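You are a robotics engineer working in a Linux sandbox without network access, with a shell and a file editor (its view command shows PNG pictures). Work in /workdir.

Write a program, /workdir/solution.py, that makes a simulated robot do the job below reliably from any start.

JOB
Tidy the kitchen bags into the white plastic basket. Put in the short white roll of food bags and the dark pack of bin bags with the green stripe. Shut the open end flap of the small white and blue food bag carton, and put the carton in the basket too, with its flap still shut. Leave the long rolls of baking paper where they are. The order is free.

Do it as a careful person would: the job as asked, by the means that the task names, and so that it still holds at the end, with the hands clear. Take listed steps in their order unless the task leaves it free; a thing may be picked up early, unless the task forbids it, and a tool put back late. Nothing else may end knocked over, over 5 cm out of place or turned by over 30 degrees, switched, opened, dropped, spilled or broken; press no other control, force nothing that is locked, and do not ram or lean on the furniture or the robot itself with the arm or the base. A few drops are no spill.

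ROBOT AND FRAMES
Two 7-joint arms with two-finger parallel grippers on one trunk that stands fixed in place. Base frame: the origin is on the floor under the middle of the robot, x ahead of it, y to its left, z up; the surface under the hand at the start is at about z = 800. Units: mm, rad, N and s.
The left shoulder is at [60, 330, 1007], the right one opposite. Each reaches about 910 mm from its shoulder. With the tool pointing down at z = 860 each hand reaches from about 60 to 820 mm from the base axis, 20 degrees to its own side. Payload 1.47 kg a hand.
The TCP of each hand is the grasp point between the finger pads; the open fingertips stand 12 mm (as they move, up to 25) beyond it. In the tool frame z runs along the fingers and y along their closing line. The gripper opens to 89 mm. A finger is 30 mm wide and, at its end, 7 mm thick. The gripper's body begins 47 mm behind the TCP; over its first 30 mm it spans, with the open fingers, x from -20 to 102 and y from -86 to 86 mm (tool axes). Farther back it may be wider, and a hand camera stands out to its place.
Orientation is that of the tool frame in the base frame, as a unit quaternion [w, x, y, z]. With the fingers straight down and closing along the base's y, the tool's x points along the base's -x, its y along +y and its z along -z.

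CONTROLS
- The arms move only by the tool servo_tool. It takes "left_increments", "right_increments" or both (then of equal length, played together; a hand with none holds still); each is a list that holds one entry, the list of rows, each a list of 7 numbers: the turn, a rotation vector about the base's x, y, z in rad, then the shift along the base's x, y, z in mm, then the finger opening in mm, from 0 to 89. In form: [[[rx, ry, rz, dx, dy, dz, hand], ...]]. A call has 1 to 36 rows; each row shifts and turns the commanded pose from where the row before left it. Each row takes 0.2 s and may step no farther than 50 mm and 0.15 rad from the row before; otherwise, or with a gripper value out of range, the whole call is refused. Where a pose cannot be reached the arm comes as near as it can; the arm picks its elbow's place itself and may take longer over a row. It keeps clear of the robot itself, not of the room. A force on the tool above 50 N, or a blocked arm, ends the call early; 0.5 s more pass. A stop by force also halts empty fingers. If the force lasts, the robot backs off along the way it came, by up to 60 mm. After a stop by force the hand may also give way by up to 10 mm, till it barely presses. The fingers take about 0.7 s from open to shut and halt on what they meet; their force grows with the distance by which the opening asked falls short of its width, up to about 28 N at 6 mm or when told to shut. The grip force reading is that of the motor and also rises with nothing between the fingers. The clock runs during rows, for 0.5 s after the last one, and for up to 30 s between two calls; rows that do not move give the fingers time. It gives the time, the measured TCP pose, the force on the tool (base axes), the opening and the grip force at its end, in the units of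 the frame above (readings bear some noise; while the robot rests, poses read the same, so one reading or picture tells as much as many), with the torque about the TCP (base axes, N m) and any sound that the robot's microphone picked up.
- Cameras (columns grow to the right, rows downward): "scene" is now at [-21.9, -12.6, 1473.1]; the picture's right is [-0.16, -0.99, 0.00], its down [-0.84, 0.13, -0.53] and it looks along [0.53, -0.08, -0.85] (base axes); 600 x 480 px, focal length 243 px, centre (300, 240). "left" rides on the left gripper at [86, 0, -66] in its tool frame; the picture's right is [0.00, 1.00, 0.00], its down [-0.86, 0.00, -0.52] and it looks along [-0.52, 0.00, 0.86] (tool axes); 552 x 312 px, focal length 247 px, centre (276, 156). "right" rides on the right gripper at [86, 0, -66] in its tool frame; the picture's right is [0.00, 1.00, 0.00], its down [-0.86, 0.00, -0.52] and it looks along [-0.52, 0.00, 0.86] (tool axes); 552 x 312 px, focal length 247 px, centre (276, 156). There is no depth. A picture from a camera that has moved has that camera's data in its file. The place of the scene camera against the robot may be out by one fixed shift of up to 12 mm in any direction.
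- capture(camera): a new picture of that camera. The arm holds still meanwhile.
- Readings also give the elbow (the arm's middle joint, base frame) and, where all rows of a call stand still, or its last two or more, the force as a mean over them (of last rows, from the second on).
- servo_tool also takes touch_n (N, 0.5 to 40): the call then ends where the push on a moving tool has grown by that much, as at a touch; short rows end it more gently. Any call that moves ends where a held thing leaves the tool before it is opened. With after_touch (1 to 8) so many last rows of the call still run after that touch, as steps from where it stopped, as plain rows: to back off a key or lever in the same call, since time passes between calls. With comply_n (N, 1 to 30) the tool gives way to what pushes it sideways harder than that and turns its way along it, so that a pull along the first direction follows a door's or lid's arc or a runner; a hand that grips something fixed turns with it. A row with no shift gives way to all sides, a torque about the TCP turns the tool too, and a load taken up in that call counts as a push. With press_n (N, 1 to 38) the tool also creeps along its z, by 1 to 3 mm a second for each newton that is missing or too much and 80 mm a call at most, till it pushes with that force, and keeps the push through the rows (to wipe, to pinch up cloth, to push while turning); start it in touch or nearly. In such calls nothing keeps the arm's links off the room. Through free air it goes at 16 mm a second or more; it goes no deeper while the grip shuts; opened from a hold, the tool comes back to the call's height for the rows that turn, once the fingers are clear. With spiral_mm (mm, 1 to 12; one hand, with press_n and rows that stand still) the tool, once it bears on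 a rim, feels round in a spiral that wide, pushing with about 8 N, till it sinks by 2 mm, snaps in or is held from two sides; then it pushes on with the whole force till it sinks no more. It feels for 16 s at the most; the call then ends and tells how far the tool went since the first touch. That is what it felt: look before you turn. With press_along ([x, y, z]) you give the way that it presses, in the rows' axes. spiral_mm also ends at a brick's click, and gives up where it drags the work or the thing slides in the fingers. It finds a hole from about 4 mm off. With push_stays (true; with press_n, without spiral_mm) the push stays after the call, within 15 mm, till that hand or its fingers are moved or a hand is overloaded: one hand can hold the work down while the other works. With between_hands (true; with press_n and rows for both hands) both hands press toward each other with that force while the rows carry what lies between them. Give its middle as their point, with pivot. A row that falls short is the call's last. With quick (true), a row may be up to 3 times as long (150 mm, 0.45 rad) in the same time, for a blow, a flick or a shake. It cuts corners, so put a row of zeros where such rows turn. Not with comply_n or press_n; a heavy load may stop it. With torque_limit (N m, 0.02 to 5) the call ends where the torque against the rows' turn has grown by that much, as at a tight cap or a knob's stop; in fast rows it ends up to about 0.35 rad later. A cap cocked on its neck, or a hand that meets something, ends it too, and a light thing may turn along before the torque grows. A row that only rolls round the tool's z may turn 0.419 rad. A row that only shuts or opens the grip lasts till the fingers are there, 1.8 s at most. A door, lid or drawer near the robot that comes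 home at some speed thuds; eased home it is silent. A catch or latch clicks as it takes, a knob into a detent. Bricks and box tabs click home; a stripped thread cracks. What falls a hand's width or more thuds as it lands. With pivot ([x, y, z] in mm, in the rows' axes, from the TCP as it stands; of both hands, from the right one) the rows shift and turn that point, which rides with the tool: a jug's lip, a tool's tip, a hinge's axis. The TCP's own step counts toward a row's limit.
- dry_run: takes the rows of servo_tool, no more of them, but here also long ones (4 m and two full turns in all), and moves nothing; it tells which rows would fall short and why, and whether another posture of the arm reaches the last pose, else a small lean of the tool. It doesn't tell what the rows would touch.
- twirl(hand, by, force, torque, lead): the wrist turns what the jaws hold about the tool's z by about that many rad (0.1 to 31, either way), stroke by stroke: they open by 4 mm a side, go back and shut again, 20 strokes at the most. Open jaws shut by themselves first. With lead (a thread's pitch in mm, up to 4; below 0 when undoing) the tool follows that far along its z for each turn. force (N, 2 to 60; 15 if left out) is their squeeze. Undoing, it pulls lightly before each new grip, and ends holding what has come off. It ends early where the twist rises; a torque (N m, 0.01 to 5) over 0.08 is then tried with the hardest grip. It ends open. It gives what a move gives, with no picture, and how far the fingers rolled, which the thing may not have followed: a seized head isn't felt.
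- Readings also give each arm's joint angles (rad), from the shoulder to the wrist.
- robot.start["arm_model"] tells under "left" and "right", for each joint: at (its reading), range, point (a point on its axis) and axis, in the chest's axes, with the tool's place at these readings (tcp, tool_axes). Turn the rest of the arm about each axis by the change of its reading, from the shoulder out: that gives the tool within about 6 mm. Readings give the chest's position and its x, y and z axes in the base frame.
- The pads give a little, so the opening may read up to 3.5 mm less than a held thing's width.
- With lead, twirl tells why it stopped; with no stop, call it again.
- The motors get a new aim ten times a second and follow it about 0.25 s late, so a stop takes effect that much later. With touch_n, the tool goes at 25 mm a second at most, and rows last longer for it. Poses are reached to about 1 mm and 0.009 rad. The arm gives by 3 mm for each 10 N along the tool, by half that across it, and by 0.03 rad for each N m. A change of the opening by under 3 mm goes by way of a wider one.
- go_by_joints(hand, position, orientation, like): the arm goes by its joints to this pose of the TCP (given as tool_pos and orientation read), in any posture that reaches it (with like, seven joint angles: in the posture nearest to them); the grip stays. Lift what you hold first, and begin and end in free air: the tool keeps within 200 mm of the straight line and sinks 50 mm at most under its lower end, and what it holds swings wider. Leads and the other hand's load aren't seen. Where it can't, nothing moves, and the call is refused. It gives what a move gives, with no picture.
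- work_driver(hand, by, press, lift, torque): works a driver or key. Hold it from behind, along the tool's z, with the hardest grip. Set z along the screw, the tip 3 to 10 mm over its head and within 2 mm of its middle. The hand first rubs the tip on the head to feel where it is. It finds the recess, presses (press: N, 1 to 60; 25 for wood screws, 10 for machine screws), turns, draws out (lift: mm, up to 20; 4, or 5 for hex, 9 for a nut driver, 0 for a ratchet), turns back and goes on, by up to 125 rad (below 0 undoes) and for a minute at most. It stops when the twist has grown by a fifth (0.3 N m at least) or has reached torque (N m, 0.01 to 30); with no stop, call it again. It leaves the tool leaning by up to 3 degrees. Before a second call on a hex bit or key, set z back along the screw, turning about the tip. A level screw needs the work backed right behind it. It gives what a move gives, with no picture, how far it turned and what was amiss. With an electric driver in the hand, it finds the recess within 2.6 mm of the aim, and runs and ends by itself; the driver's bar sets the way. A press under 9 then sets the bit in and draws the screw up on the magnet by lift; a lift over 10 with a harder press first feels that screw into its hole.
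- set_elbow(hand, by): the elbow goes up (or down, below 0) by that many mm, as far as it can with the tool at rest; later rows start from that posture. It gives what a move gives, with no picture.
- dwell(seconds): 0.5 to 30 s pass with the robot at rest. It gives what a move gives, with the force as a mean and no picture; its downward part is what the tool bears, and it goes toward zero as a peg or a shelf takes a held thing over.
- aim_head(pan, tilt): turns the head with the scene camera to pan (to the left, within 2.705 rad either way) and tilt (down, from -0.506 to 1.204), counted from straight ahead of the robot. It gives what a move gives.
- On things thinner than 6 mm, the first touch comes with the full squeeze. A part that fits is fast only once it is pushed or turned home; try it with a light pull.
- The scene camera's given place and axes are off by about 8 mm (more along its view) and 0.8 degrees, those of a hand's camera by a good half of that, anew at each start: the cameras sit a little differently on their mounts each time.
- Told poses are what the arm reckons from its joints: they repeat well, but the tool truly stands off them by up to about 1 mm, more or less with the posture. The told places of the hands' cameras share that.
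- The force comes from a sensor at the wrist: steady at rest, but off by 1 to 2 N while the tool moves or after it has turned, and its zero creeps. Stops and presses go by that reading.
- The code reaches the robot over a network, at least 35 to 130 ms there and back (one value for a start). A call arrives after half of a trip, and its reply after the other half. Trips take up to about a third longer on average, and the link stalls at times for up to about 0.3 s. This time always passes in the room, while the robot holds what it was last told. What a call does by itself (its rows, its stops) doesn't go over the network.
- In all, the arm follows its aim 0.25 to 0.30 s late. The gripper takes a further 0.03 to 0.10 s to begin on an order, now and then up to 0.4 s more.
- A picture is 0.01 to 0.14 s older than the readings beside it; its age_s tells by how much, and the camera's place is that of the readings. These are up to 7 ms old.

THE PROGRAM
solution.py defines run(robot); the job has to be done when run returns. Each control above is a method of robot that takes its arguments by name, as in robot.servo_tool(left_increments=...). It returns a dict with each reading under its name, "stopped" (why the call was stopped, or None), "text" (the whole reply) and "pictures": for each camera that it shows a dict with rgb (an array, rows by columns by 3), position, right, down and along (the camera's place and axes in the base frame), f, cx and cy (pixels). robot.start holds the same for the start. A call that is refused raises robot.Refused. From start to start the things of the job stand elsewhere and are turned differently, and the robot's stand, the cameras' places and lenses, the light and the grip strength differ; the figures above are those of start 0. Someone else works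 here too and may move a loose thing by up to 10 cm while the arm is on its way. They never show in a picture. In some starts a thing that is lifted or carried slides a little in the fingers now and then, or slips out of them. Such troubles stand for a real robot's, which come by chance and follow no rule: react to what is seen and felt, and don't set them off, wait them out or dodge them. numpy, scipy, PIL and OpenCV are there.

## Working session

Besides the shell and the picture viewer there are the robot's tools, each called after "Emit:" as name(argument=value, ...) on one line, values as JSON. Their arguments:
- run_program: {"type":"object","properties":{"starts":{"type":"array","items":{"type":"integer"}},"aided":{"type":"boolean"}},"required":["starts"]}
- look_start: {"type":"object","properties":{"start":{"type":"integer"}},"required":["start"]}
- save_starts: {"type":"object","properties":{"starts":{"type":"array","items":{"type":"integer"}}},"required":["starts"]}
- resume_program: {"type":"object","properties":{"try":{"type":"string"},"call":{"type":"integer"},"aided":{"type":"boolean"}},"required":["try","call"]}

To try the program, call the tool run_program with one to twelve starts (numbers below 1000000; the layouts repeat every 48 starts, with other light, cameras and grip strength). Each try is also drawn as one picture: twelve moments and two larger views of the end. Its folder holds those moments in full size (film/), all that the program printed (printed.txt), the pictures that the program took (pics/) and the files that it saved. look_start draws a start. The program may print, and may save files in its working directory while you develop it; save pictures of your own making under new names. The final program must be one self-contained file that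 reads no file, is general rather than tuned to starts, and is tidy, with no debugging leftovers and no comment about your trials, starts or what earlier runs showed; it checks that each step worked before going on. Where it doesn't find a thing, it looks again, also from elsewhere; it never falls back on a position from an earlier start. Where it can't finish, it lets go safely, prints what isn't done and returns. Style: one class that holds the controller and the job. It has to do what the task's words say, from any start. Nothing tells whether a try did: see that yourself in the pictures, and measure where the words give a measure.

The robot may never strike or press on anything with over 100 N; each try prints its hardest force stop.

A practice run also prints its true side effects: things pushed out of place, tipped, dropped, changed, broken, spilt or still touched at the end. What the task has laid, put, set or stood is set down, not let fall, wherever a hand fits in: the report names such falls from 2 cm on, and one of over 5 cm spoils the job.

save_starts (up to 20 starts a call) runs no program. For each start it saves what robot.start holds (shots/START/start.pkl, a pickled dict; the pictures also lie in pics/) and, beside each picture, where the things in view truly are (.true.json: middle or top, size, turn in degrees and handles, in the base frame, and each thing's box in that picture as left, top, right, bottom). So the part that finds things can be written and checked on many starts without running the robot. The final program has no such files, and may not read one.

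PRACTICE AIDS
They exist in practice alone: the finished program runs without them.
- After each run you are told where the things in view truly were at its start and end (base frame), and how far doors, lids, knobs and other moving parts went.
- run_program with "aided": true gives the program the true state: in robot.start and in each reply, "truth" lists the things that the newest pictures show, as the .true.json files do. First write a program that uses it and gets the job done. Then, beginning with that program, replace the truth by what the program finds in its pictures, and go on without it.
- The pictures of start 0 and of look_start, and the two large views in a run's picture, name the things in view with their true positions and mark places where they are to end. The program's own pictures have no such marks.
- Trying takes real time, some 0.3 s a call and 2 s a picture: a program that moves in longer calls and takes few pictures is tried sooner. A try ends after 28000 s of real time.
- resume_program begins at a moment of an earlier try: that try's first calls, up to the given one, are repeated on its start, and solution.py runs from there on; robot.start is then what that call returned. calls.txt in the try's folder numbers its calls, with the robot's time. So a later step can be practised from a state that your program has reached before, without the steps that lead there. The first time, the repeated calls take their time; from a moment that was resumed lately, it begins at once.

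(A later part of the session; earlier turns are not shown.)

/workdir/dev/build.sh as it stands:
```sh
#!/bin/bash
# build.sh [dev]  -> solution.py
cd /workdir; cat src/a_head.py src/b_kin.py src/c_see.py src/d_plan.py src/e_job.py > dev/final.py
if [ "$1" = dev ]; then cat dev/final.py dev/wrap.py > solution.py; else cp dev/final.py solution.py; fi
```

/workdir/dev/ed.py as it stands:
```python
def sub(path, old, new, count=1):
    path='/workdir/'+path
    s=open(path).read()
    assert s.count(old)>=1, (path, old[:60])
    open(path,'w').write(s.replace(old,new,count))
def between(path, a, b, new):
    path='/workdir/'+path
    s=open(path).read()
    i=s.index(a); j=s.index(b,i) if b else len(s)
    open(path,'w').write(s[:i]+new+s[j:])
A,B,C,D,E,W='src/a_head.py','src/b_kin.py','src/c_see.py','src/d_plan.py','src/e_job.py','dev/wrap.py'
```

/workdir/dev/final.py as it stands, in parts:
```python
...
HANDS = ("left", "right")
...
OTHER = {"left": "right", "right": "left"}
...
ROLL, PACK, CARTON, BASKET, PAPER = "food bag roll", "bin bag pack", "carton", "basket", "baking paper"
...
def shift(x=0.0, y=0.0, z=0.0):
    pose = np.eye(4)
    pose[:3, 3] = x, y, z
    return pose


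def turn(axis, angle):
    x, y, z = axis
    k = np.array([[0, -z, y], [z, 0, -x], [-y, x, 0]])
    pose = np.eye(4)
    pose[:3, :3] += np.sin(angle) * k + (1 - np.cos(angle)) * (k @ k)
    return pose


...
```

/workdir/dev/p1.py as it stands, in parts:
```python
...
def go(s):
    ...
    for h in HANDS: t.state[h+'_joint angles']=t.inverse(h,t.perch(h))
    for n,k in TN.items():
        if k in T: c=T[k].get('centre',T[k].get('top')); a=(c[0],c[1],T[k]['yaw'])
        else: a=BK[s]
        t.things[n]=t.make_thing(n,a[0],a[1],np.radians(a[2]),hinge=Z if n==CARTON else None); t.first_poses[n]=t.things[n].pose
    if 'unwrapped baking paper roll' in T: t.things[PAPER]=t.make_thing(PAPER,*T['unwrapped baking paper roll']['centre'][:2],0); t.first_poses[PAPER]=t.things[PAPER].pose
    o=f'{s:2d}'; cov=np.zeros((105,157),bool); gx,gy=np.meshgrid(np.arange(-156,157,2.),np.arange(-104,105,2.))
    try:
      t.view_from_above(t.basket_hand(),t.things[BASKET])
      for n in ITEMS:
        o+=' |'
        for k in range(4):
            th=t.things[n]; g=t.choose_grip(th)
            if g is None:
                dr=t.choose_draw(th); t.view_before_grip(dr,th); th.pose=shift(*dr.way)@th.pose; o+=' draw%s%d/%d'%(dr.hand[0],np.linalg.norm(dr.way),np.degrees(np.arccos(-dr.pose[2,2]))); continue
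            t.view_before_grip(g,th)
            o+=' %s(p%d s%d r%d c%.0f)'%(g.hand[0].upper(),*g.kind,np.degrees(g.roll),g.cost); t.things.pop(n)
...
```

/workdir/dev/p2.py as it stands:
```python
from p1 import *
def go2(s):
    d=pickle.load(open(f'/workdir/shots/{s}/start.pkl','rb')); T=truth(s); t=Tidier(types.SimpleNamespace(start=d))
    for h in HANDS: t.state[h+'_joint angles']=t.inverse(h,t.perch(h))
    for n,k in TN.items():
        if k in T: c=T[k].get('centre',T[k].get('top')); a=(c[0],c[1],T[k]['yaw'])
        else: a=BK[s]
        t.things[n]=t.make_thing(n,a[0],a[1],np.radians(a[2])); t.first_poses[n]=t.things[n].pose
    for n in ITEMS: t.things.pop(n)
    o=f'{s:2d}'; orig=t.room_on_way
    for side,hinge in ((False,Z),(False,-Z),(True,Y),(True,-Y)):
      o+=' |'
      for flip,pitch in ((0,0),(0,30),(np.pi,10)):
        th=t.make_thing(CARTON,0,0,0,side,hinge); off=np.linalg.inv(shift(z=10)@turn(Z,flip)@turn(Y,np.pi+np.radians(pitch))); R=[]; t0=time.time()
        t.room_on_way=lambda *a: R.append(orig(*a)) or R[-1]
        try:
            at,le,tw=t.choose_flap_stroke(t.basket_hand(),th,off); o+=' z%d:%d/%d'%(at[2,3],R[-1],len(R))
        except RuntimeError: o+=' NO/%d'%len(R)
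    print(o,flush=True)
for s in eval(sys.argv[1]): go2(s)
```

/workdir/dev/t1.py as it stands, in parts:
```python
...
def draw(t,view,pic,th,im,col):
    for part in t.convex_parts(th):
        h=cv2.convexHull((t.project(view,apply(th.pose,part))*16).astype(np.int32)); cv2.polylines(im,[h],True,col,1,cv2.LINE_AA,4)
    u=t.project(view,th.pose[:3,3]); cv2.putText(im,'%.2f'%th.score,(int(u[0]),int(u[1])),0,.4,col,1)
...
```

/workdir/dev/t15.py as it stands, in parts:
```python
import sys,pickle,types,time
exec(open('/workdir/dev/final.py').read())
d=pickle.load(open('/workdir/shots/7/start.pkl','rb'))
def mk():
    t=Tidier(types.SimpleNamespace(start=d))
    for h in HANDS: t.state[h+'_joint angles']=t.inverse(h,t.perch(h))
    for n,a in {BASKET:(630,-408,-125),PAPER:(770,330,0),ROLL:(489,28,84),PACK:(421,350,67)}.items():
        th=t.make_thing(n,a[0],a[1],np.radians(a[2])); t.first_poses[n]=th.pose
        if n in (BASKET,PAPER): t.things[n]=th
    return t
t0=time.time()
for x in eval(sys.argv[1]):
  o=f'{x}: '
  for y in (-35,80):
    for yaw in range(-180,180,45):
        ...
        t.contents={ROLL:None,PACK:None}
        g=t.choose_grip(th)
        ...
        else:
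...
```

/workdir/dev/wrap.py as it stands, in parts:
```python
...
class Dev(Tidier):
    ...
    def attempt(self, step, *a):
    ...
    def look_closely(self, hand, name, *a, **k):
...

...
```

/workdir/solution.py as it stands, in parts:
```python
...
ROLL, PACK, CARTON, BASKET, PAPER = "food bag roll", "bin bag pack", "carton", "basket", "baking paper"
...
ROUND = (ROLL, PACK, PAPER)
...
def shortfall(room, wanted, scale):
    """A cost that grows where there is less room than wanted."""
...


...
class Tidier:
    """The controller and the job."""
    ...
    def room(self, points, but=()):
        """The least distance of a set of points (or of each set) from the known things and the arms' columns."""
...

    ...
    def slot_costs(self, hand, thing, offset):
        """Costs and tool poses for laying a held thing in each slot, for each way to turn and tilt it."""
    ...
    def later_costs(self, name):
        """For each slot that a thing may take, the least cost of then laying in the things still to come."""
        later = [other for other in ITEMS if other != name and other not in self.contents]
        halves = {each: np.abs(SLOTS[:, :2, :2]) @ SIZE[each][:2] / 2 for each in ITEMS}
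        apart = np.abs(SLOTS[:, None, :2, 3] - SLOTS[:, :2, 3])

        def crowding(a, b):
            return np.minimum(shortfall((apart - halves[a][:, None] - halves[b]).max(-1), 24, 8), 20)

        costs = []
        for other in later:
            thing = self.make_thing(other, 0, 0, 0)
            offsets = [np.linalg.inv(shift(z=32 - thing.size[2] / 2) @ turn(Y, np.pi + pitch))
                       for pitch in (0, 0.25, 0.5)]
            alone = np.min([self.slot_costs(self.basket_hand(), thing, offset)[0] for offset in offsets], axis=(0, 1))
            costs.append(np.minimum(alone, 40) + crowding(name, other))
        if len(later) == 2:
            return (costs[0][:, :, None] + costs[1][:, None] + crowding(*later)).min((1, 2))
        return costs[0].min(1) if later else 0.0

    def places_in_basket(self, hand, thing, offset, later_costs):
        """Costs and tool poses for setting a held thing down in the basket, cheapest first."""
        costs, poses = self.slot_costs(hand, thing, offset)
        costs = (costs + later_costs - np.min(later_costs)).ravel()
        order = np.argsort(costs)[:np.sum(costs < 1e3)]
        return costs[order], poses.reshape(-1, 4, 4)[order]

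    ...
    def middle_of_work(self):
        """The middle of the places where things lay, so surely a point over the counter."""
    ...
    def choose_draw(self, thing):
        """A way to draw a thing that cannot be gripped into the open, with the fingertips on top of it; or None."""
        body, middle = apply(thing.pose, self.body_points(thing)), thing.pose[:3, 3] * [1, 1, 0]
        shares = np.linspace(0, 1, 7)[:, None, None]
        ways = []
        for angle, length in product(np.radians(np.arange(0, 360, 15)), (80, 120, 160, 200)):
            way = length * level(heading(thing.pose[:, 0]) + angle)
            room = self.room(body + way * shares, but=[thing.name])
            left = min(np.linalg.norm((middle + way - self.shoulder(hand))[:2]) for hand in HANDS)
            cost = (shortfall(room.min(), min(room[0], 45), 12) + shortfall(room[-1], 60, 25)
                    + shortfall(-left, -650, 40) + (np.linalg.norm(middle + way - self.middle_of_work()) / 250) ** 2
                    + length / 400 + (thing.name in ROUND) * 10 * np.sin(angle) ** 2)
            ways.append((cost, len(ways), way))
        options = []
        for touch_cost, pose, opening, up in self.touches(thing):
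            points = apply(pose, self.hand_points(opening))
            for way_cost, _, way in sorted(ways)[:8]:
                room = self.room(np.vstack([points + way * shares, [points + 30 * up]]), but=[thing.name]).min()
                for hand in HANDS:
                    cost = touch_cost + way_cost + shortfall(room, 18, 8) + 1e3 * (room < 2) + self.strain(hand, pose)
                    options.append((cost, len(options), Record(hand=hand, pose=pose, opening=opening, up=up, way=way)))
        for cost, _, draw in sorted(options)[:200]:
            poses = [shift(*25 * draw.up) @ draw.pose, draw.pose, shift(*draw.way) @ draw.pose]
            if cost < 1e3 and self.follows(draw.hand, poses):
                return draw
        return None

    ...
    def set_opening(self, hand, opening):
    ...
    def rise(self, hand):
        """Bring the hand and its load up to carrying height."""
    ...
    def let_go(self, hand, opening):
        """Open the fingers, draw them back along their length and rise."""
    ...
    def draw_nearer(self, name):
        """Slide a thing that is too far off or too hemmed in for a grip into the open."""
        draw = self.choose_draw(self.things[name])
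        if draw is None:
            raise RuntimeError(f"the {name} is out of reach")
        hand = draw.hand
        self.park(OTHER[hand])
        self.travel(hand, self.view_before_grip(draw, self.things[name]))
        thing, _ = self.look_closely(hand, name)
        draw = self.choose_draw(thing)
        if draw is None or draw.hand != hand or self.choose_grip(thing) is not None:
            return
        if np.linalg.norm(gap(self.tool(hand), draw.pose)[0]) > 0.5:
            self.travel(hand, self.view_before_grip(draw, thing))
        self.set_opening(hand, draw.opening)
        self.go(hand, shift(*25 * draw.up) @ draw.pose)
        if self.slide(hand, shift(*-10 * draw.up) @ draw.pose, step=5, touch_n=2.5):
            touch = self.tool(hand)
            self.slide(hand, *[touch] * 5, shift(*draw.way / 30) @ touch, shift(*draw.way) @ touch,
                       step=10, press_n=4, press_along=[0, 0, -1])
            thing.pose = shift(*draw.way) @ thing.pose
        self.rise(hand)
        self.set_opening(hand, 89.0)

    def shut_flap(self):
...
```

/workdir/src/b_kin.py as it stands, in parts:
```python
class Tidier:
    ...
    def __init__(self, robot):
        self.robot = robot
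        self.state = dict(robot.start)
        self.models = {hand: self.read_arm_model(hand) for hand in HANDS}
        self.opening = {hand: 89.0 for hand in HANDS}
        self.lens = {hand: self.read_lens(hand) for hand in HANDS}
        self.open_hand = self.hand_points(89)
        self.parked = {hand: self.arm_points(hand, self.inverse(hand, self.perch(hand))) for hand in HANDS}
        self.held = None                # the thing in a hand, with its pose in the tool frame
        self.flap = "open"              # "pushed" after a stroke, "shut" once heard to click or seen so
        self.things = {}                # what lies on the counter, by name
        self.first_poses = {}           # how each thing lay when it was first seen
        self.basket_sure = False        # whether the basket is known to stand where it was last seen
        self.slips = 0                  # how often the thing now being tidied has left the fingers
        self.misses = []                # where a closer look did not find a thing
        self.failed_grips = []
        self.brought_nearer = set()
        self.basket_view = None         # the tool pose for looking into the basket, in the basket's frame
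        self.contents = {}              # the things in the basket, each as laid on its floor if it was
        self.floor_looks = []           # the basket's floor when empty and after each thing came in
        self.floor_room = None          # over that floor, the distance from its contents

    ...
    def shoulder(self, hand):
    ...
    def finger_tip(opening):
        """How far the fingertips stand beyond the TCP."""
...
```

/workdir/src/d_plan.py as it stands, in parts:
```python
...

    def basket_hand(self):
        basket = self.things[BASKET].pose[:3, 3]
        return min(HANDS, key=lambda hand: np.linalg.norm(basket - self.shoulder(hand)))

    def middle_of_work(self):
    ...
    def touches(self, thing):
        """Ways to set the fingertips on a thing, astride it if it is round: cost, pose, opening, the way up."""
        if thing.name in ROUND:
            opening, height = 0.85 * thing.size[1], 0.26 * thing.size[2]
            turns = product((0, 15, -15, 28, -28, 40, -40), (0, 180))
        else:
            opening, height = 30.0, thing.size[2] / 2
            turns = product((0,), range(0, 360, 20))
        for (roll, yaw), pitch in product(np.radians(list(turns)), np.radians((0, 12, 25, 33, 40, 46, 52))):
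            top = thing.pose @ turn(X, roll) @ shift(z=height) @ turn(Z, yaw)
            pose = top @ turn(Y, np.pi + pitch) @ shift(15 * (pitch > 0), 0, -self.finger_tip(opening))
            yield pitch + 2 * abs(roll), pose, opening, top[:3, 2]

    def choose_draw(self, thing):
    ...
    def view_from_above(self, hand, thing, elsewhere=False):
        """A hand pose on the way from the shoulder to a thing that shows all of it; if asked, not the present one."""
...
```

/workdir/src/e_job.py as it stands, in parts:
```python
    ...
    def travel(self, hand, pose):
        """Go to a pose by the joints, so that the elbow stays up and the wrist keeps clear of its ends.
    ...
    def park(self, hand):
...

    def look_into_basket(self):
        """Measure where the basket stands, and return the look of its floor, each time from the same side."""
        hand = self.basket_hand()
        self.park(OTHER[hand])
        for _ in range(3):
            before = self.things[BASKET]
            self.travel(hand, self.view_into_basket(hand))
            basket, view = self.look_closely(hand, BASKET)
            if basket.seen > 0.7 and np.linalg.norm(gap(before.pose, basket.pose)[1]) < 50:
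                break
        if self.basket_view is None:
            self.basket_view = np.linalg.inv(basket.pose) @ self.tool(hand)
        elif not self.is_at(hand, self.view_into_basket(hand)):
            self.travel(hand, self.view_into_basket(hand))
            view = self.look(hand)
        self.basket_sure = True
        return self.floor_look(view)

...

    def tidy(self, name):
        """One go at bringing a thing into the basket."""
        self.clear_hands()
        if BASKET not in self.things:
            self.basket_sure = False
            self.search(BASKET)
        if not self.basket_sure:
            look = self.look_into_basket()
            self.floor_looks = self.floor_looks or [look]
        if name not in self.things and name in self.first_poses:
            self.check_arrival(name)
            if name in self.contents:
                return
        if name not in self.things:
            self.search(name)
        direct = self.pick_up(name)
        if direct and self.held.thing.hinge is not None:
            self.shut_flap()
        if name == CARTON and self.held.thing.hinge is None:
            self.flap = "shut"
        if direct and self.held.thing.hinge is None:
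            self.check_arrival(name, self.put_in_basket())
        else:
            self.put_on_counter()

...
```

```bash
cd /workdir/dev; cat > /tmp/e2.py <<'EOF'
import sys; sys.path.insert(0,'/workdir/dev')
from ed import *
sub(D,'''        for (roll, yaw), pitch in product(np.radians(list(turns)), np.radians((0, 12, 25, 33, 40, 46, 52))):
            top = thing.pose @ turn(X, roll) @ shift(z=height) @ turn(Z, yaw)
            pose = top @ turn(Y, np.pi + pitch) @ shift(15 * (pitch > 0), 0, -self.finger_tip(opening))
            yield pitch + 2 * abs(roll), pose, opening, top[:3, 2]
''','''        near_end = -np.copysign(50, thing.pose[:2, 0] @ thing.pose[:2, 3])
        pitches = np.radians((0, 12, 25, 33, 40, 46, 52))
        for (roll, yaw), pitch, along in product(np.radians(list(turns)), pitches, (0, near_end)):
            top = thing.pose @ turn(X, roll) @ shift(along, 0, height) @ turn(Z, yaw)
            pose = top @ turn(Y, np.pi + pitch) @ shift(15 * (pitch > 0), 0, -self.finger_tip(opening))
            yield pitch + 2 * abs(roll) + abs(along) / 20, pose, opening, top[:3, 2]
''')
sub(D,'''        return min(HANDS, key=lambda hand: np.linalg.norm(basket - self.shoulder(hand)))
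''','''        return min(HANDS, key=lambda hand: np.linalg.norm(basket - self.shoulder(hand)))
''')
sub(D,'''    def basket_hand(self):
        basket = self.things[BASKET].pose[:3, 3]
        return min(HANDS, key=lambda hand: np.linalg.norm(basket - self.shoulder(hand)))
''','''    def nearest_hand(self, name):
        return min(HANDS, key=lambda hand: np.linalg.norm(self.things[name].pose[:3, 3] - self.shoulder(hand)))
''')
for f in (D,E,W):
    p='/workdir/'+f; s=open(p).read().replace('basket_hand()','nearest_hand(BASKET)'); open(p,'w').write(s)
sub(E,'''    def look_into_basket(self):
''','''    def look_from_above(self, name):
        hand = self.nearest_hand(name)
        self.park(OTHER[hand])
        self.travel(hand, self.view_from_above(hand, self.things[name]))
        self.look_closely(hand, name)

    def look_into_basket(self):
''')
sub(E,'''    def tidy(self, name):
        """One go at bringing a thing into the basket."""
''','''    def tidy(self, name, after_setback):
        """One go at bringing a thing into the basket."""
''')
sub(E,'''        if name not in self.things and name in self.first_poses:
''','''        if after_setback and name in self.things:
            self.attempt(self.look_from_above, name)
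        if name not in self.things and name in self.first_poses:
''')
sub(E,'''            self.slips = 0
            for goes in range(12):
                if name in self.contents or goes - self.slips > 3:
                    break
                self.attempt(self.tidy, name)
''','''            self.slips, went_well = 0, True
            for goes in range(12):
                if name in self.contents or goes - self.slips > 3:
                    break
                went_well = self.attempt(self.tidy, name, not went_well)
''')
EOF
python3 /tmp/e2.py; sed -i 's/basket_hand()/nearest_hand(BASKET)/g' p1.py p2.py; ./build.sh; awk 'length>120 {print FILENAME":"FNR":"length": "$0}' ../src/*.py; sed -n 90,200p wrap.py; timeout 500 python3 t15.py '[870,890,910,930,950]'
```

```text
../src/d_plan.py:88:125:             alone = np.min([self.slot_costs(self.nearest_hand(BASKET), thing, offset)[0] for offset in offsets], axis=(0, 1))
        r = super().check_hold()
        N = self.held.offset @ np.linalg.inv(self.held.gripped)
        self.log('  hold %.0f %.0f %.0f' % (np.degrees(np.arctan2(N[0, 2], N[0, 0])), N[0, 3], N[2, 3]))
        return r

    def check_arrival(self, name, laid=None):
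        n = len(self.floor_looks)
        super().check_arrival(name, laid)
        L = self.floor_looks
        self.log('  arrival', name, bool(laid), name in self.contents, 'share %.2f' % (4 * self.changes(L[-1], L[-2]).sum() / SIZE[name][0] / SIZE[name][1]) if len(L) > n else '')

    def set_down(self, pose, over):
        b = self.things.get(BASKET)
        L = np.linalg.inv(self.floor()) @ pose @ self.held.offset if b else np.eye(4)
        r = super().set_down(pose, over)
        self.log('  set_down at', L[:2, 3].round().tolist(), 'x' if abs(L[0, 0]) < .5 else 'l', 'tilt %.0f' % np.degrees(np.arccos(min(L[2, 2], 1))), 'height', r if r is None else round(r, 1))
        return r

    def look_closely(self, hand, name, *a, **k):
        t, v = super().look_closely(hand, name, *a, **k)
        self.log('  close', hand, fmt(t), self.err(t))
        return t, v

    def choose_grip(self, thing):
        t0 = time.process_time()
        g = super().choose_grip(thing)
        self.log('  grip', None if g is None else f"{g.hand} cost {g.cost:.1f} kind {g.kind} roll {np.degrees(g.roll):.0f} open {g.opening} direct {g.direct}", f"cpu {time.process_time()-t0:.1f}")
        return g


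def traced(name):
    def method(self, *a, **k):
        self.log(name, *[x if isinstance(x, (str, int, float, list)) else '' for x in a])
        self.depth += 1
        try:
            return getattr(Tidier, name)(self, *a, **k)
        finally:
            self.depth -= 1
    return method


for _name in TRACE if 'TRACE' in globals() else ('tidy', 'pick_up', 'take', 'draw_nearer', 'shut_flap', 'put_on_counter', 'put_in_basket', 'give_up_hold', 'lay_flat'):
    if hasattr(Tidier, _name) and _name not in Dev.__dict__:
        setattr(Dev, _name, traced(_name))


RESUME = '/workdir/runs/024_start5'


def run(robot):
    if robot.start['clock'] > 0:
        now = robot.start
        robot.start = pickle.load(open(RESUME + '/views.pkl', 'rb'))['start']
        job = Dev(robot)
        job.state.update(now)
        job.opening = {h: round(job.width(h)) for h in HANDS}
    else:
        job = Dev(robot)
    t0 = time.process_time()
    try:
        job.run()
    except BaseException:
        print(traceback.format_exc())
    job.log('END cpu', round(time.process_time() - t0))
    start = dict(robot.start)
    with open('views.pkl', 'wb') as f:
        pickle.dump(dict(start=start, views=job.saved), f)
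870: GGdGGGdG GddGGGdG  13
890: GGdGGGdd GddGGddG  30
910: dd-dGG-d GddGGddd  56
930: dd--dd-- dd-dGd-d  84
950: d---d--- d--dd--d  110
```

```bash
cd /workdir/dev; cat > /tmp/e3.py <<'EOF'
import sys; sys.path.insert(0,'/workdir/dev')
from ed import *
sub(D,'''        costs = []
        for other in later:
''','''        hand, costs = self.nearest_hand(BASKET), []
        for other in later:
''')
sub(D,'self.slot_costs(self.nearest_hand(BASKET), thing, offset)','self.slot_costs(hand, thing, offset)')
EOF
python3 /tmp/e3.py; ./build.sh dev
cat >> ../solution.py <<'EOF'


# forced test of the off-centre draw
_touches = Tidier.touches
def _t(self, thing):
    return [t for k, t in enumerate(_touches(self, thing)) if k % 2]
_grip = Dev.choose_grip
def _g(self, thing):
    if thing.name not in self.__dict__.setdefault('drawn', set()) and thing.name != ROLL:
        return None
    return _grip(self, thing)
_draw = Dev.draw_nearer
def _d(self, name):
    try:
        _draw(self, name)
    except RuntimeError as e:
        if 'out of reach' in str(e) and name == CARTON and not self.__dict__.get('once'):
            self.once = True
            raise
        self.drawn.add(name)
        raise
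    self.drawn.add(name)
Dev.touches, Dev.choose_grip, Dev.draw_nearer = _t, _g, _d
EOF
python3 -m py_compile ../solution.py
```

```text
(no output)
```

Emit:
run_program(starts=[967,972,119,966], aided=true)

```text
start 967: the program ran to its end; ended at 279 s after 133 calls; force stops 0; side effects: none; picture: runs/047_start967/film.png
truly, at the start (base frame, mm): food bag roll middle [489.0, 28.0, 820.0], turned 84.0 degrees; white basket top [630.0, -408.0, 804.0], turned -125.0 degrees; carton flap middle [780.0, -120.0, 857.0], turned to 99.2 degrees (shut 0.0, open 170.0); food bag carton middle [865.0, -34.0, 826.0], turned -135.0 degrees; roll of bin bags middle [421.0, 350.0, 826.0], turned 67.0 degrees; white basket middle [630.0, -408.0, 857.0], turned -125.0 degrees
truly, at the end (base frame, mm): food bag roll middle [677.0, -325.0, 825.0], turned 145.0 degrees; carton flap middle [613.0, -335.0, 828.0], turned to 0.0 degrees (shut 0.0, open 170.0); food bag carton middle [560.0, -412.0, 830.0], turned 55.0 degrees; roll of bin bags middle [641.0, -471.0, 829.0], turned 55.0 degrees
truly, parts that move: carton flap turns from 0 (shut) to 170 (open) degrees: 99.2 at the start, -0 to 99.2 on the way, 0 at the end; front dust tab turns from 0 (shut) to 150 (open) degrees: 0 at the start, 0 to 0 on the way, 0 at the end; second drawer slides from 0 (shut) to 595 (open) mm: 0 at the start, 0 to 0 on the way, 0 at the end; kitchen scale tare button slides from 0 (shut) to 2 (open) mm: -0 at the start, -0 to -0 on the way, -0 at the end; rear dust tab turns from 0 (shut) to 150 (open) degrees: 0 at the start, 0 to 0 on the way, 0 at the end; top drawer slides from 0 (shut) to 595 (open) mm: 0 at the start, 0 to 0 on the way, 0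 at the end; third drawer slides from 0 (shut) to 595 (open) mm: 0 at the start, 0 to 0 on the way, 0 at the end; end cupboard door turns from 0 (shut) to 108 (open) degrees: 0 at the start, 0 to 0 on the way, 0 at the end
Setback 90 the carton slipped from the fingers

start 972: the program ran to its end; ended at 212 s after 107 calls; force stops 0; side effects: none; picture: runs/047_start972/film.png
truly, at the start (base frame, mm): food bag roll middle [469.0, 91.0, 820.0], turned -174.0 degrees; white basket top [599.0, -316.0, 804.0], turned 158.0 degrees; carton flap middle [827.0, -8.0, 857.0], turned to 99.2 degrees (shut 0.0, open 170.0); food bag carton middle [856.0, 109.0, 826.0], turned -104.0 degrees; roll of bin bags middle [276.0, 396.0, 826.0], turned -33.0 degrees; white basket middle [599.0, -316.0, 857.0], turned 158.0 degrees
truly, at the end (base frame, mm): food bag roll middle [717.0, -359.0, 825.0], turned 67.0 degrees; white basket top [599.0, -316.0, 804.0], turned 158.0 degrees; carton flap middle [620.0, -376.0, 828.0], turned to 0.0 degrees (shut 0.0, open 170.0); food bag carton middle [533.0, -342.0, 830.0], turned -21.0 degrees; roll of bin bags middle [576.0, -255.0, 830.0], turned 158.0 degrees
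truly, parts that move: carton flap turns from 0 (shut) to 170 (open) degrees: 99.2 at the start, -0 to 99.2 on the way, 0 at the end; second drawer slides from 0 (shut) to 595 (open) mm: 0 at the start, 0 to 0 on the way, 0 at the end; third drawer slides from 0 (shut) to 595 (open) mm: 0 at the start, 0 to 0 on the way, 0 at the end

start 119: the program ran to its end; ended at 444 s after 227 calls; force stops 0; side effects: bin bag roll is still touched; bin bag roll was dropped, not set down; roll of bin bags was let fall 6 cm into its place; picture: runs/047_start119/film.png
truly, at the start (base frame, mm): food bag roll middle [445.0, -23.0, 820.0], turned -82.0 degrees; white basket top [571.0, -297.0, 804.0], turned 176.0 degrees; carton flap middle [774.0, 200.0, 857.0], turned to 99.5 degrees (shut 0.0, open 170.0); food bag carton middle [816.0, 87.0, 826.0], turned 110.0 degrees; roll of bin bags middle [219.0, 288.0, 826.0], turned 83.0 degrees; white basket middle [571.0, -297.0, 857.0], turned 176.0 degrees
truly, at the end (base frame, mm): food bag roll middle [664.0, -312.0, 824.0], turned 85.0 degrees; white basket top [571.0, -297.0, 804.0], turned 176.0 degrees; carton flap middle [438.0, -334.0, 828.0], turned to 0.0 degrees (shut 0.0, open 170.0); food bag carton middle [531.0, -341.0, 830.0], turned 176.0 degrees; roll of bin bags middle [127.0, 99.0, 764.0], turned 84.0 degrees
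truly, parts that move: carton flap turns from 0 (shut) to 170 (open) degrees: 99.5 at the start, -0 to 99.9 on the way, 0 at the end; rear dust tab turns from 0 (shut) to 150 (open) degrees: 0 at the start, 0 to 0 on the way, 0 at the end; second drawer slides from 0 (shut) to 595 (open) mm: 0 at the start, 0 to 0 on the way, 0 at the end; top drawer slides from 0 (shut) to 595 (open) mm: 0 at the start, 0 to 0 on the way, 0 at the end; kitchen scale tare button slides from 0 (shut) to 2 (open) mm: -0 at the start, -0 to -0 on the way, -0 at the end; end cupboard door turns from 0 (shut) to 108 (open) degrees: 0 at the start, 0 to 0 on the way, 0 at the end
Setback 48 the bin bag pack is not where it was seen
Setback 69 the bin bag pack is not where it was seen
Setback 98 the fingers did not close round the bin bag pack
Setback 113 the fingers did not close round the bin bag pack
Setback 168 the fingers did not close round the bin bag pack
Setback 185 the fingers did not close round the bin bag pack
Setback 201 the fingers did not close round the bin bag pack
Setback 205 the bin bag pack is not where it was seen
Setback 225 the bin bag pack is not where it was seen
Not done: the bin bag pack is not in the basket.

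start 966: the program ran to its end; ended at 299 s after 149 calls; force stops 0; side effects: none; picture: runs/047_start966/film.png
truly, at the start (base frame, mm): food bag roll middle [456.0, 38.0, 820.0], turned 10.0 degrees; white basket top [680.0, -335.0, 804.0], turned -165.0 degrees; carton flap middle [699.0, 31.0, 857.0], turned to 99.2 degrees (shut 0.0, open 170.0); food bag carton middle [802.0, 94.0, 826.0], turned -149.0 degrees; roll of bin bags middle [339.0, 260.0, 826.0], turned 170.0 degrees; white basket middle [680.0, -335.0, 857.0], turned -165.0 degrees
truly, at the end (base frame, mm): food bag roll middle [580.0, -354.0, 824.0], turned -75.0 degrees; white basket top [680.0, -335.0, 804.0], turned -165.0 degrees; carton flap middle [616.0, -292.0, 828.0], turned to 0.0 degrees (shut 0.0, open 170.0); food bag carton middle [706.0, -269.0, 830.0], turned -165.0 degrees; roll of bin bags middle [723.0, -365.0, 830.0], turned -165.0 degrees
truly, parts that move: carton flap turns from 0 (shut) to 170 (open) degrees: 99.2 at the start, -0 to 99.2 on the way, 0 at the end; rear dust tab turns from 0 (shut) to 150 (open) degrees: 0 at the start, 0 to 0 on the way, 0 at the end; second drawer slides from 0 (shut) to 595 (open) mm: 0 at the start, 0 to 0 on the way, 0 at the end; kitchen scale tare button slides from 0 (shut) to 2 (open) mm: -0 at the start, -0 to -0 on the way, -0 at the end; third drawer slides from 0 (shut) to 595 (open) mm: 0 at the start, 0 to 0 on the way, 0 at the end
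```

```bash
cd /workdir/runs; awk '{n=substr($0,2,3)+0} n>=24 && n<=116' 047_start119/log.txt | cut -c1-170; awk '$1>=28 && $1<=48' 047_start119/calls.log | cut -c1-170
```

```text
[ 26   62]      set_down at [-96.0, 0.0] x tilt 15 height 0.1
[ 32   71]     close right basket (570,-302) y175 sc 0.98 seen 0.83 z1.02  | err [-1.0, -5.0] dyaw -1.0
[ 32   71]     arrival food bag roll True True share 0.97
[ 32   71]  tidy bin bag pack False
[ 32   71]   pick_up bin bag pack
[ 32   71]    draw_nearer bin bag pack
[ 35   78]       close left pack (214,280) y83 sc 1.00 seen 0.92 z1.00  | err [-5.0, -8.0] dyaw 0.0
[ 38   84]     stopped servo_tool stopped in row 7 (left hand): TOUCH; the c [[-0.3, -0.3, 0.0], [0.0, 0.1, -0.2]]
[ 40   91]     stopped servo_tool stopped in row 3 (left hand): the held thing left the tool; the commanded pose is now the  [[-0.4, -0.4, 0.3], [-0.1, 0.4, 0.6]]
[ 41   92]      grip right cost 0.0 kind (0, 0) roll 0 open 88.0 direct True cpu 1.5
[ 48  107]  SETBACK the bin bag pack is not where it was seen
[ 48  107]  tidy bin bag pack True
[ 51  111]     close right basket (570,-302) y175 sc 0.98 seen 0.83 z1.02  | err [-1.0, -5.0] dyaw -1.1
[ 51  111]     arrival bin bag pack False False 
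[ 64  136]     found paper (667,240) y-180 sc 0.88 seen 0.97 z1.01  | err [2.0, 8.0] dyaw 0.3
[ 64  136]     found carton (840,85) y112 sc 0.80 seen 1.00 z1.01 h[0, 0, 1]99  | err [24.0, -2.0] dyaw 1.6
[ 64  136]     found pack (151,133) y85 sc 0.85 seen 0.90 z1.00  | err [23.0, 34.0] dyaw -1.0
[ 64  136]   pick_up bin bag pack
[ 64  136]      grip right cost 0.7 kind (0, -15) roll 10 open 88.0 direct True cpu 1.7
[ 69  148]  SETBACK the bin bag pack is not where it was seen
[ 69  148]  tidy bin bag pack True
[ 71  150]     close right basket (570,-302) y175 sc 0.98 seen 0.83 z1.02  | err [-1.0, -5.0] dyaw -1.1
[ 71  150]     arrival bin bag pack False False 
[ 84  169]     found pack (151,134) y85 sc 0.90 seen 0.90 z1.00  | err [23.0, 35.0] dyaw -1.0
[ 84  169]   pick_up bin bag pack
[ 84  169]      grip left cost 0.1 kind (10, 0) roll 0 open 88.0 direct False cpu 1.2
[ 88  181]      close left pack (124,100) y86 sc 1.00 seen 1.00 z1.00  | err [-4.0, 1.0] dyaw 0.0
[ 88  181]      grip left cost 0.0 kind (0, 0) roll 0 open 88.0 direct False cpu 1.2
[ 90  186]      close left pack (120,89) y87 sc 0.76 seen 1.00 z1.00  | err [-8.0, -10.0] dyaw 1.0
[ 92  187]    take  
[ 98  197]  SETBACK the fingers did not close round the bin bag pack
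[ 98  197]  tidy bin bag pack True
[102  202]     close left pack (115,100) y86 sc 0.61 seen 1.00 z1.00  | err [-13.0, 1.0] dyaw 0.0
[102  202]   pick_up bin bag pack
[102  202]      grip right cost 0.4 kind (10, 15) roll 0 open 88.0 direct True cpu 1.5
[105  213]      close right pack (127,96) y86 sc 0.73 seen 1.00 z1.00  | err [-1.0, -3.0] dyaw -0.5
[107  215]    take  
[113  224]  SETBACK the fingers did not close round the bin bag pack
[113  224]  tidy carton False
[113  224]   pick_up carton
[113  224]    draw_nearer carton
28 64.6 servo_tool   right pos [652.9, -302.8, 869.0] w 52.1 gf 0.0 F [0.2, 0.1, -0.4] T [-0.04, 0.02, -0.02] q [0.16, 0.38, -0.07, 1.91, -0.33, 0.65, 2.03]  
29 66.4 servo_tool   right pos [653.2, -303.0, 984.7] w 52.1 gf 0.1 F [0.1, 0.0, -0.2] T [-0.01, 0.0, -0.01] q [0.16, 0.24, -0.05, 1.76, -0.26, 0.93, 1.93]  
30 67.7 servo_tool   right pos [653.1, -302.6, 984.7] w 88.9 gf 0.0 F [0.0, 0.1, -0.3] T [-0.04, -0.01, -0.02] q [0.16, 0.24, -0.05, 1.76, -0.26, 0.93, 1.93]  
31 71.3 go_by_joints   right pos [445.0, -314.5, 1180.0] w 88.9 gf 0.2 F [0.2, 0.1, -0.4] T [-0.02, -0.02, -0.01] q [0.05, -0.83, -0.0, 2.42, -0.01, 0.82, -0.51]  
32 71.3 capture right    
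33 74.7 go_by_joints   right pos [173.8, -575.0, 1199.9] w 88.9 gf 0.1 F [-0.2, 0.1, 0.1] T [0.0, -0.01, -0.01] q [-1.11, -0.58, -0.02, 1.88, -0.01, 1.84, 1.06]  
34 78.0 go_by_joints   left pos [215.5, 236.2, 1028.8] w 88.9 gf 0.1 F [4.1, 2.5, 4.0] T [-0.47, 0.64, 0.13] q [0.7, -0.98, 0.04, 2.58, -0.14, 1.65, 2.18]  
35 78.0 capture left    
36 80.0 servo_tool   left pos [215.8, 236.3, 1029.3] w 44.5 gf 0.0 F [4.2, 2.4, 3.8] T [-0.47, 0.64, 0.14] q [0.7, -0.98, 0.04, 2.58, -0.14, 1.65, 2.18]  
37 81.6 servo_tool   left pos [207.8, 232.8, 893.7] w 44.5 gf 0.0 F [3.7, 2.9, 3.7] T [-0.62, 0.53, 0.24] q [0.72, -0.77, 0.24, 2.88, -0.16, 1.33, 2.37]  
38 83.8 servo_tool  {'touch_n': 2.5} left pos [208.7, 232.3, 867.4] w 44.5 gf 0.1 F [-0.3, -0.3, 0.0] T [0.04, -0.04, -0.01] q [0.71, -0.71, 0.26, 2.93, -0.16, 1.22, 2.41
39 89.7 servo_tool  {'press_n': 4} left pos [183.5, 34.7, 860.8] w 45.2 gf 5.0 F [0.7, 2.2, 4.8] T [0.06, -0.08, 0.01] q [0.73, -0.03, 0.56, 2.37, -0.17, 1.2, 2.84]  
40 90.8 servo_tool   left pos [183.1, 32.8, 875.5] w 43.3 gf 0.0 F [-0.4, -0.4, 0.3] T [0.04, -0.03, -0.01] q [0.73, -0.06, 0.56, 2.36, -0.15, 1.23, 2.81] stopped in row 
41 92.5 servo_tool   left pos [183.0, 33.9, 874.2] w 88.5 gf 0.0 F [0.0, -0.3, 0.4] T [0.01, 0.0, 0.0] q [0.73, -0.06, 0.56, 2.36, -0.15, 1.23, 2.81]  
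42 95.7 servo_tool   left pos [183.6, 34.6, 976.7] w 88.5 gf 0.0 F [-0.1, -0.3, 0.2] T [0.01, -0.02, -0.01] q [0.72, -0.22, 0.54, 2.19, -0.08, 1.52, 2.7]  
43 98.6 go_by_joints   left pos [173.3, 574.4, 1200.1] w 88.5 gf 0.0 F [-0.2, -1.9, -0.9] T [0.29, -0.05, -0.01] q [-1.11, -0.58, -0.02, 1.88, -0.01, 1.84, 1.06]  
44 101.1 go_by_joints   right pos [330.4, -330.5, 1199.6] w 88.9 gf 0.1 F [0.2, 0.2, -0.3] T [-0.03, 0.03, -0.01] q [0.01, -0.58, -0.01, 1.88, -0.0, 1.84, 0.45]  
45 103.5 go_by_joints   right pos [180.4, 84.0, 996.5] w 88.9 gf 0.1 F [0.3, 0.2, -0.2] T [-0.02, 0.04, -0.01] q [1.26, -0.36, 0.03, 2.41, 0.0, 0.79, -0.15]  
46 103.5 capture right    
47 106.7 go_by_joints   right pos [189.7, 81.2, 1000.3] w 88.9 gf 0.0 F [0.3, 0.4, -0.2] T [-0.07, 0.04, 0.0] q [1.16, -0.15, 0.1, 2.1, 0.01, 1.18, 1.56]  
48 106.7 capture right    
```

View /workdir/runs/047_start119/film.png

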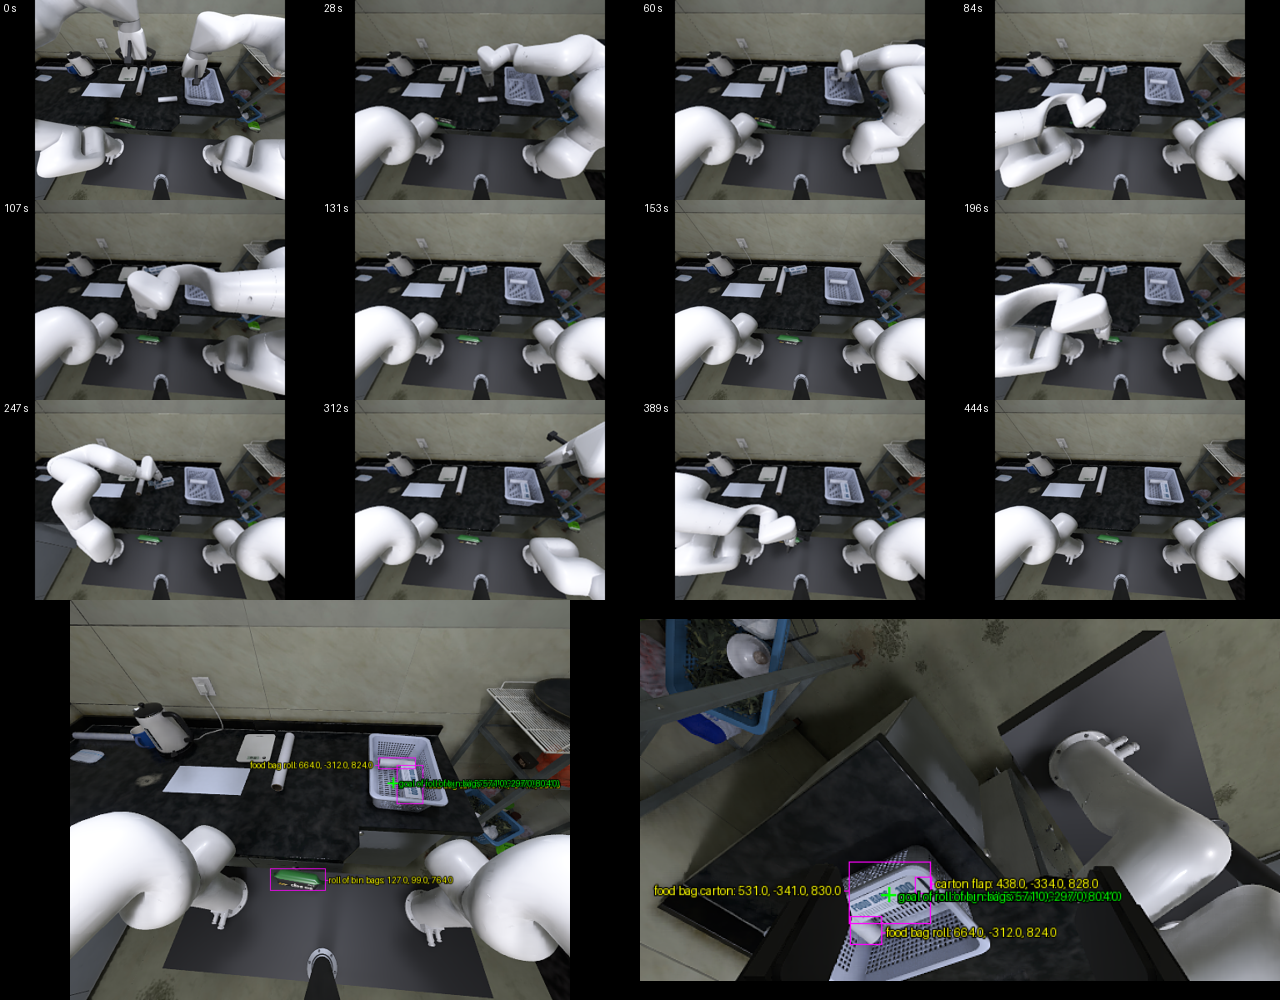

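```bash
cd /workdir/dev; sed -n '/^# forced test/,$p' ../solution.py > forced.py; cat > /tmp/e4.py <<'EOF'
import sys; sys.path.insert(0,'/workdir/dev')
from ed import *
sub(D,'''            left = min(np.linalg.norm((middle + way - self.shoulder(hand))[:2]) for hand in HANDS)
            cost = (shortfall(room.min(), min(room[0], 45), 12) + shortfall(room[-1], 60, 25)
                    + shortfall(-left, -650, 40) + (np.linalg.norm(middle + way - self.middle_of_work()) / 250) ** 2
                    + length / 400 + (thing.name in ROUND) * 10 * np.sin(angle) ** 2)
''','''            end = middle + way
            reach = min(np.linalg.norm((end - self.shoulder(hand))[:2]) for hand in HANDS)
            cost = (shortfall(room.min(), min(room[0], 45), 12) + shortfall(room[-1], 60, 25)
                    + shortfall(-reach, -650, 40) + (np.linalg.norm(end - self.middle_of_work()) / 250) ** 2
                    + shortfall(np.linalg.norm(end), 380, 25)       # the counter's edge is near the robot
                    + length / 400 + (thing.name in ROUND) * 10 * np.sin(angle) ** 2)
''')
sub(E,'''            thing.pose = shift(*draw.way) @ thing.pose
        self.rise(hand)
        self.set_opening(hand, 89.0)
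''','''            thing.pose = shift(*draw.way) @ thing.pose
        self.let_go(hand, draw.opening + 8)
''')
EOF
python3 /tmp/e4.py; ./build.sh dev; cat forced.py >> ../solution.py; python3 -m py_compile ../solution.py; for s in 967 972 966; do grep -A4 "draw_nearer" ../runs/047_start$s/log.txt | cut -c1-140 | grep -v "^--" | grep -v pick_up; echo; done
```

```text
[ 29   66]    draw_nearer bin bag pack
[ 32   76]       close left pack (420,351) y68 sc 1.00 seen 1.00 z1.00  | err [-1.0, 1.0] dyaw 0.5
[ 35   82]     stopped servo_tool stopped in row 7 (left hand): TOUCH; the c [[-0.2, 0.1, 0.2], [-0.2, -0.2, 0.2]]
[ 37   88]     stopped servo_tool stopped in row 3 (left hand): the held thing left the tool; the commanded pose is now the  [[-0.4, -0.2, 0
[ 38   89]      grip right cost 0.0 kind (0, 0) roll 0 open 88.0 direct True cpu 2.2
[ 68  145]    draw_nearer carton
[ 71  153]       close right carton (865,-32) y-134 sc 0.90 seen 1.00 z1.04 h[0, 0, 1]130  | err [-0.0, 2.0] dyaw 0.5
[ 74  160]     stopped servo_tool stopped in row 8 (right hand): TOUCH; the  [[0.0, -0.1, 0.1], [0.4, -0.4, 0.9]]
[ 77  169]      grip right cost 2.0 kind (10, 0) roll 0 open 89 direct True cpu 1.6
[ 79  173]      close right carton (695,69) y-135 sc 0.94 seen 1.00 z1.00 h[0, 0, 1]99  | err [-0.0, 5.0] dyaw 1.1

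[ 27   53]    draw_nearer bin bag pack
[ 31   60]       close left pack (281,397) y146 sc 0.99 seen 1.00 z1.00  | err [5.0, 1.0] dyaw -0.5
[ 34   66]     stopped servo_tool stopped in row 7 (left hand): TOUCH; the c [[-0.3, -0.2, 0.0], [-0.1, -0.3, 0.1]]
[ 37   72]      grip right cost 1.1 kind (10, 0) roll -10 open 88.0 direct True cpu 2.3
[ 42   83]      close right pack (341,355) y146 sc 1.00 seen 1.00 z1.00  | err [1.0, -1.0] dyaw 0.5
[ 58  112]    draw_nearer carton
[ 64  123]       close left carton (854,107) y-104 sc 0.89 seen 1.00 z1.03 h[0, 0, 1]82  | err [-2.0, -2.0] dyaw -0.1
[ 67  130]     stopped servo_tool stopped in row 7 (left hand): TOUCH; the c [[0.0, 0.0, 0.5], [0.1, -0.1, -0.2]]
[ 70  139]      grip right cost 1.4 kind (10, 15) roll 0 open 89 direct True cpu 1.6
[ 77  153]      close right carton (654,102) y-104 sc 0.95 seen 1.00 z1.06 h[0, 0, 1]82  | err [-3.0, -5.0] dyaw -0.1

[ 27   59]    draw_nearer bin bag pack
[ 31   66]       close left pack (337,258) y169 sc 0.99 seen 0.96 z1.00  | err [-2.0, -2.0] dyaw -0.5
[ 34   72]     stopped servo_tool stopped in row 7 (left hand): TOUCH; the c [[0.1, 0.2, -0.1], [-0.3, -0.1, 0.4]]
[ 36   79]     stopped servo_tool stopped in row 3 (left hand): the held thing left the tool; the commanded pose is now the  [[-0.4, -0.2, 0
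[ 37   81]      grip right cost 0.1 kind (0, 0) roll 0 open 88.0 direct True cpu 2.1
[ 67  133]    draw_nearer carton
[ 72  143]       close left carton (803,96) y-149 sc 0.99 seen 1.00 z1.02 h[0, 0, 1]99  | err [1.0, 2.0] dyaw -0.2
[ 75  150]     stopped servo_tool stopped in row 7 (left hand): TOUCH; the c [[0.1, 0.1, 0.9], [-0.1, -2.3, -2.1]]
[ 78  157]      grip right cost 0.6 kind (10, 0) roll 0 open 89 direct True cpu 1.3
[ 85  173]      close right carton (593,70) y31 sc 0.79 seen 1.00 z1.01 h[0, 0, 1]99  | err [-50.0, -24.0] dyaw -179.6
```

Emit:
run_program(starts=[119,960,139], aided=true)

```text
start 119: the program ran to its end; ended at 254 s after 132 calls; force stops 0; side effects: none; picture: runs/048_start119/film.png
truly, at the start (base frame, mm): food bag roll middle [445.0, -23.0, 820.0], turned -82.0 degrees; white basket top [571.0, -297.0, 804.0], turned 176.0 degrees; carton flap middle [774.0, 200.0, 857.0], turned to 99.5 degrees (shut 0.0, open 170.0); food bag carton middle [816.0, 87.0, 826.0], turned 110.0 degrees; roll of bin bags middle [219.0, 288.0, 826.0], turned 83.0 degrees; white basket middle [571.0, -297.0, 857.0], turned 176.0 degrees
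truly, at the end (base frame, mm): food bag roll middle [664.0, -304.0, 825.0], turned 85.0 degrees; white basket top [571.0, -297.0, 804.0], turned 176.0 degrees; carton flap middle [437.0, -340.0, 828.0], turned to 0.0 degrees (shut 0.0, open 170.0); food bag carton middle [529.0, -347.0, 830.0], turned 175.0 degrees; roll of bin bags middle [533.0, -249.0, 830.0], turned -5.0 degrees
truly, parts that move: carton flap turns from 0 (shut) to 170 (open) degrees: 99.5 at the start, -0 to 100 on the way, 0 at the end; rear dust tab turns from 0 (shut) to 150 (open) degrees: 0 at the start, 0 to 0 on the way, 0 at the end; second drawer slides from 0 (shut) to 595 (open) mm: 0 at the start, 0 to 0 on the way, 0 at the end; end cupboard door turns from 0 (shut) to 108 (open) degrees: 0 at the start, 0 to 0 on the way, 0 at the end; kitchen scale tare button slides from 0 (shut) to 2 (open) mm: -0 at the start, -0 to -0 on the way, -0 at the end; top drawer slides from 0 (shut) to 595 (open) mm: 0 at the start, 0 to 0 on the way, 0 at the end

start 960: the program ran to its end; ended at 341 s after 191 calls; force stops 0; side effects: none; picture: runs/048_start960/film.png
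truly, at the start (base frame, mm): food bag roll middle [429.0, 203.0, 820.0], turned -101.0 degrees; white basket top [599.0, -350.0, 804.0], turned 157.0 degrees; carton flap middle [692.0, 265.0, 857.0], turned to 99.2 degrees (shut 0.0, open 170.0); food bag carton middle [806.0, 226.0, 826.0], turned 161.0 degrees; roll of bin bags middle [240.0, 117.0, 826.0], turned 69.0 degrees; white basket middle [599.0, -350.0, 857.0], turned 157.0 degrees
truly, at the end (base frame, mm): food bag roll middle [509.0, -309.0, 824.0], turned -115.0 degrees; white basket top [599.0, -350.0, 804.0], turned 157.0 degrees; carton flap middle [537.0, -365.0, 828.0], turned to 0.0 degrees (shut 0.0, open 170.0); food bag carton middle [622.0, -402.0, 830.0], turned 156.0 degrees; roll of bin bags middle [661.0, -327.0, 829.0], turned -24.0 degrees
truly, parts that move: carton flap turns from 0 (shut) to 170 (open) degrees: 99.2 at the start, -0 to 99.2 on the way, 0 at the end; rear dust tab turns from 0 (shut) to 150 (open) degrees: 0 at the start, 0 to 0.1 on the way, 0.1 at the end; front dust tab turns from 0 (shut) to 150 (open) degrees: 0 at the start, 0 to 0 on the way, 0 at the end; kitchen scale tare button slides from 0 (shut) to 2 (open) mm: -0 at the start, -0 to -0 on the way, -0 at the end; second drawer slides from 0 (shut) to 595 (open) mm: 0 at the start, 0 to 0 on the way, 0 at the end; third drawer slides from 0 (shut) to 595 (open) mm: 0 at the start, 0 to 0 on the way, 0 at the end; end cupboard door turns from 0 (shut) to 108 (open) degrees: 0 at the start, 0 to 0 on the way, 0 at the end; top drawer slides from 0 (shut) to 595 (open) mm: 0 at the start, 0 to 0 on the way, 0 at the end
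Setback 56 the bin bag pack slipped from the fingers
Setback 75 the bin bag pack slipped from the fingers
Setback 96 the bin bag pack slipped from the fingers
Setback 163 the carton slipped from the fingers

start 139: the program ran to its end; ended at 261 s after 140 calls; force stops 0; side effects: none; picture: runs/048_start139/film.png
truly, at the start (base frame, mm): food bag roll middle [636.0, 79.0, 820.0], turned 79.0 degrees; white basket top [525.0, -335.0, 804.0], turned 95.0 degrees; carton flap middle [772.0, 401.0, 857.0], turned to 99.5 degrees (shut 0.0, open 170.0); food bag carton middle [811.0, 287.0, 826.0], turned 109.0 degrees; roll of bin bags middle [304.0, 404.0, 826.0], turned -22.0 degrees; white basket middle [525.0, -335.0, 857.0], turned 95.0 degrees
truly, at the end (base frame, mm): food bag roll middle [533.0, -426.0, 825.0], turned 6.0 degrees; carton flap middle [539.0, -199.0, 828.0], turned to 0.0 degrees (shut 0.0, open 170.0); food bag carton middle [547.0, -292.0, 830.0], turned 95.0 degrees; roll of bin bags middle [468.0, -294.0, 830.0], turned 96.0 degrees
truly, parts that move: carton flap turns from 0 (shut) to 170 (open) degrees: 99.5 at the start, -0 to 99.9 on the way, 0 at the end; top drawer slides from 0 (shut) to 595 (open) mm: 0 at the start, 0 to 0 on the way, 0 at the end; second drawer slides from 0 (shut) to 595 (open) mm: 0 at the start, 0 to 0 on the way, 0 at the end; kitchen scale tare button slides from 0 (shut) to 2 (open) mm: -0 at the start, -0 to -0 on the way, -0 at the end; third drawer slides from 0 (shut) to 595 (open) mm: 0 at the start, 0 to 0 on the way, 0 at the end; end cupboard door turns from 0 (shut) to 108 (open) degrees: 0 at the start, 0 to 0 on the way, 0 at the end; rear dust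 tab turns from 0 (shut) to 150 (open) degrees: 0 at the start, 0 to 0 on the way, 0 at the end
```

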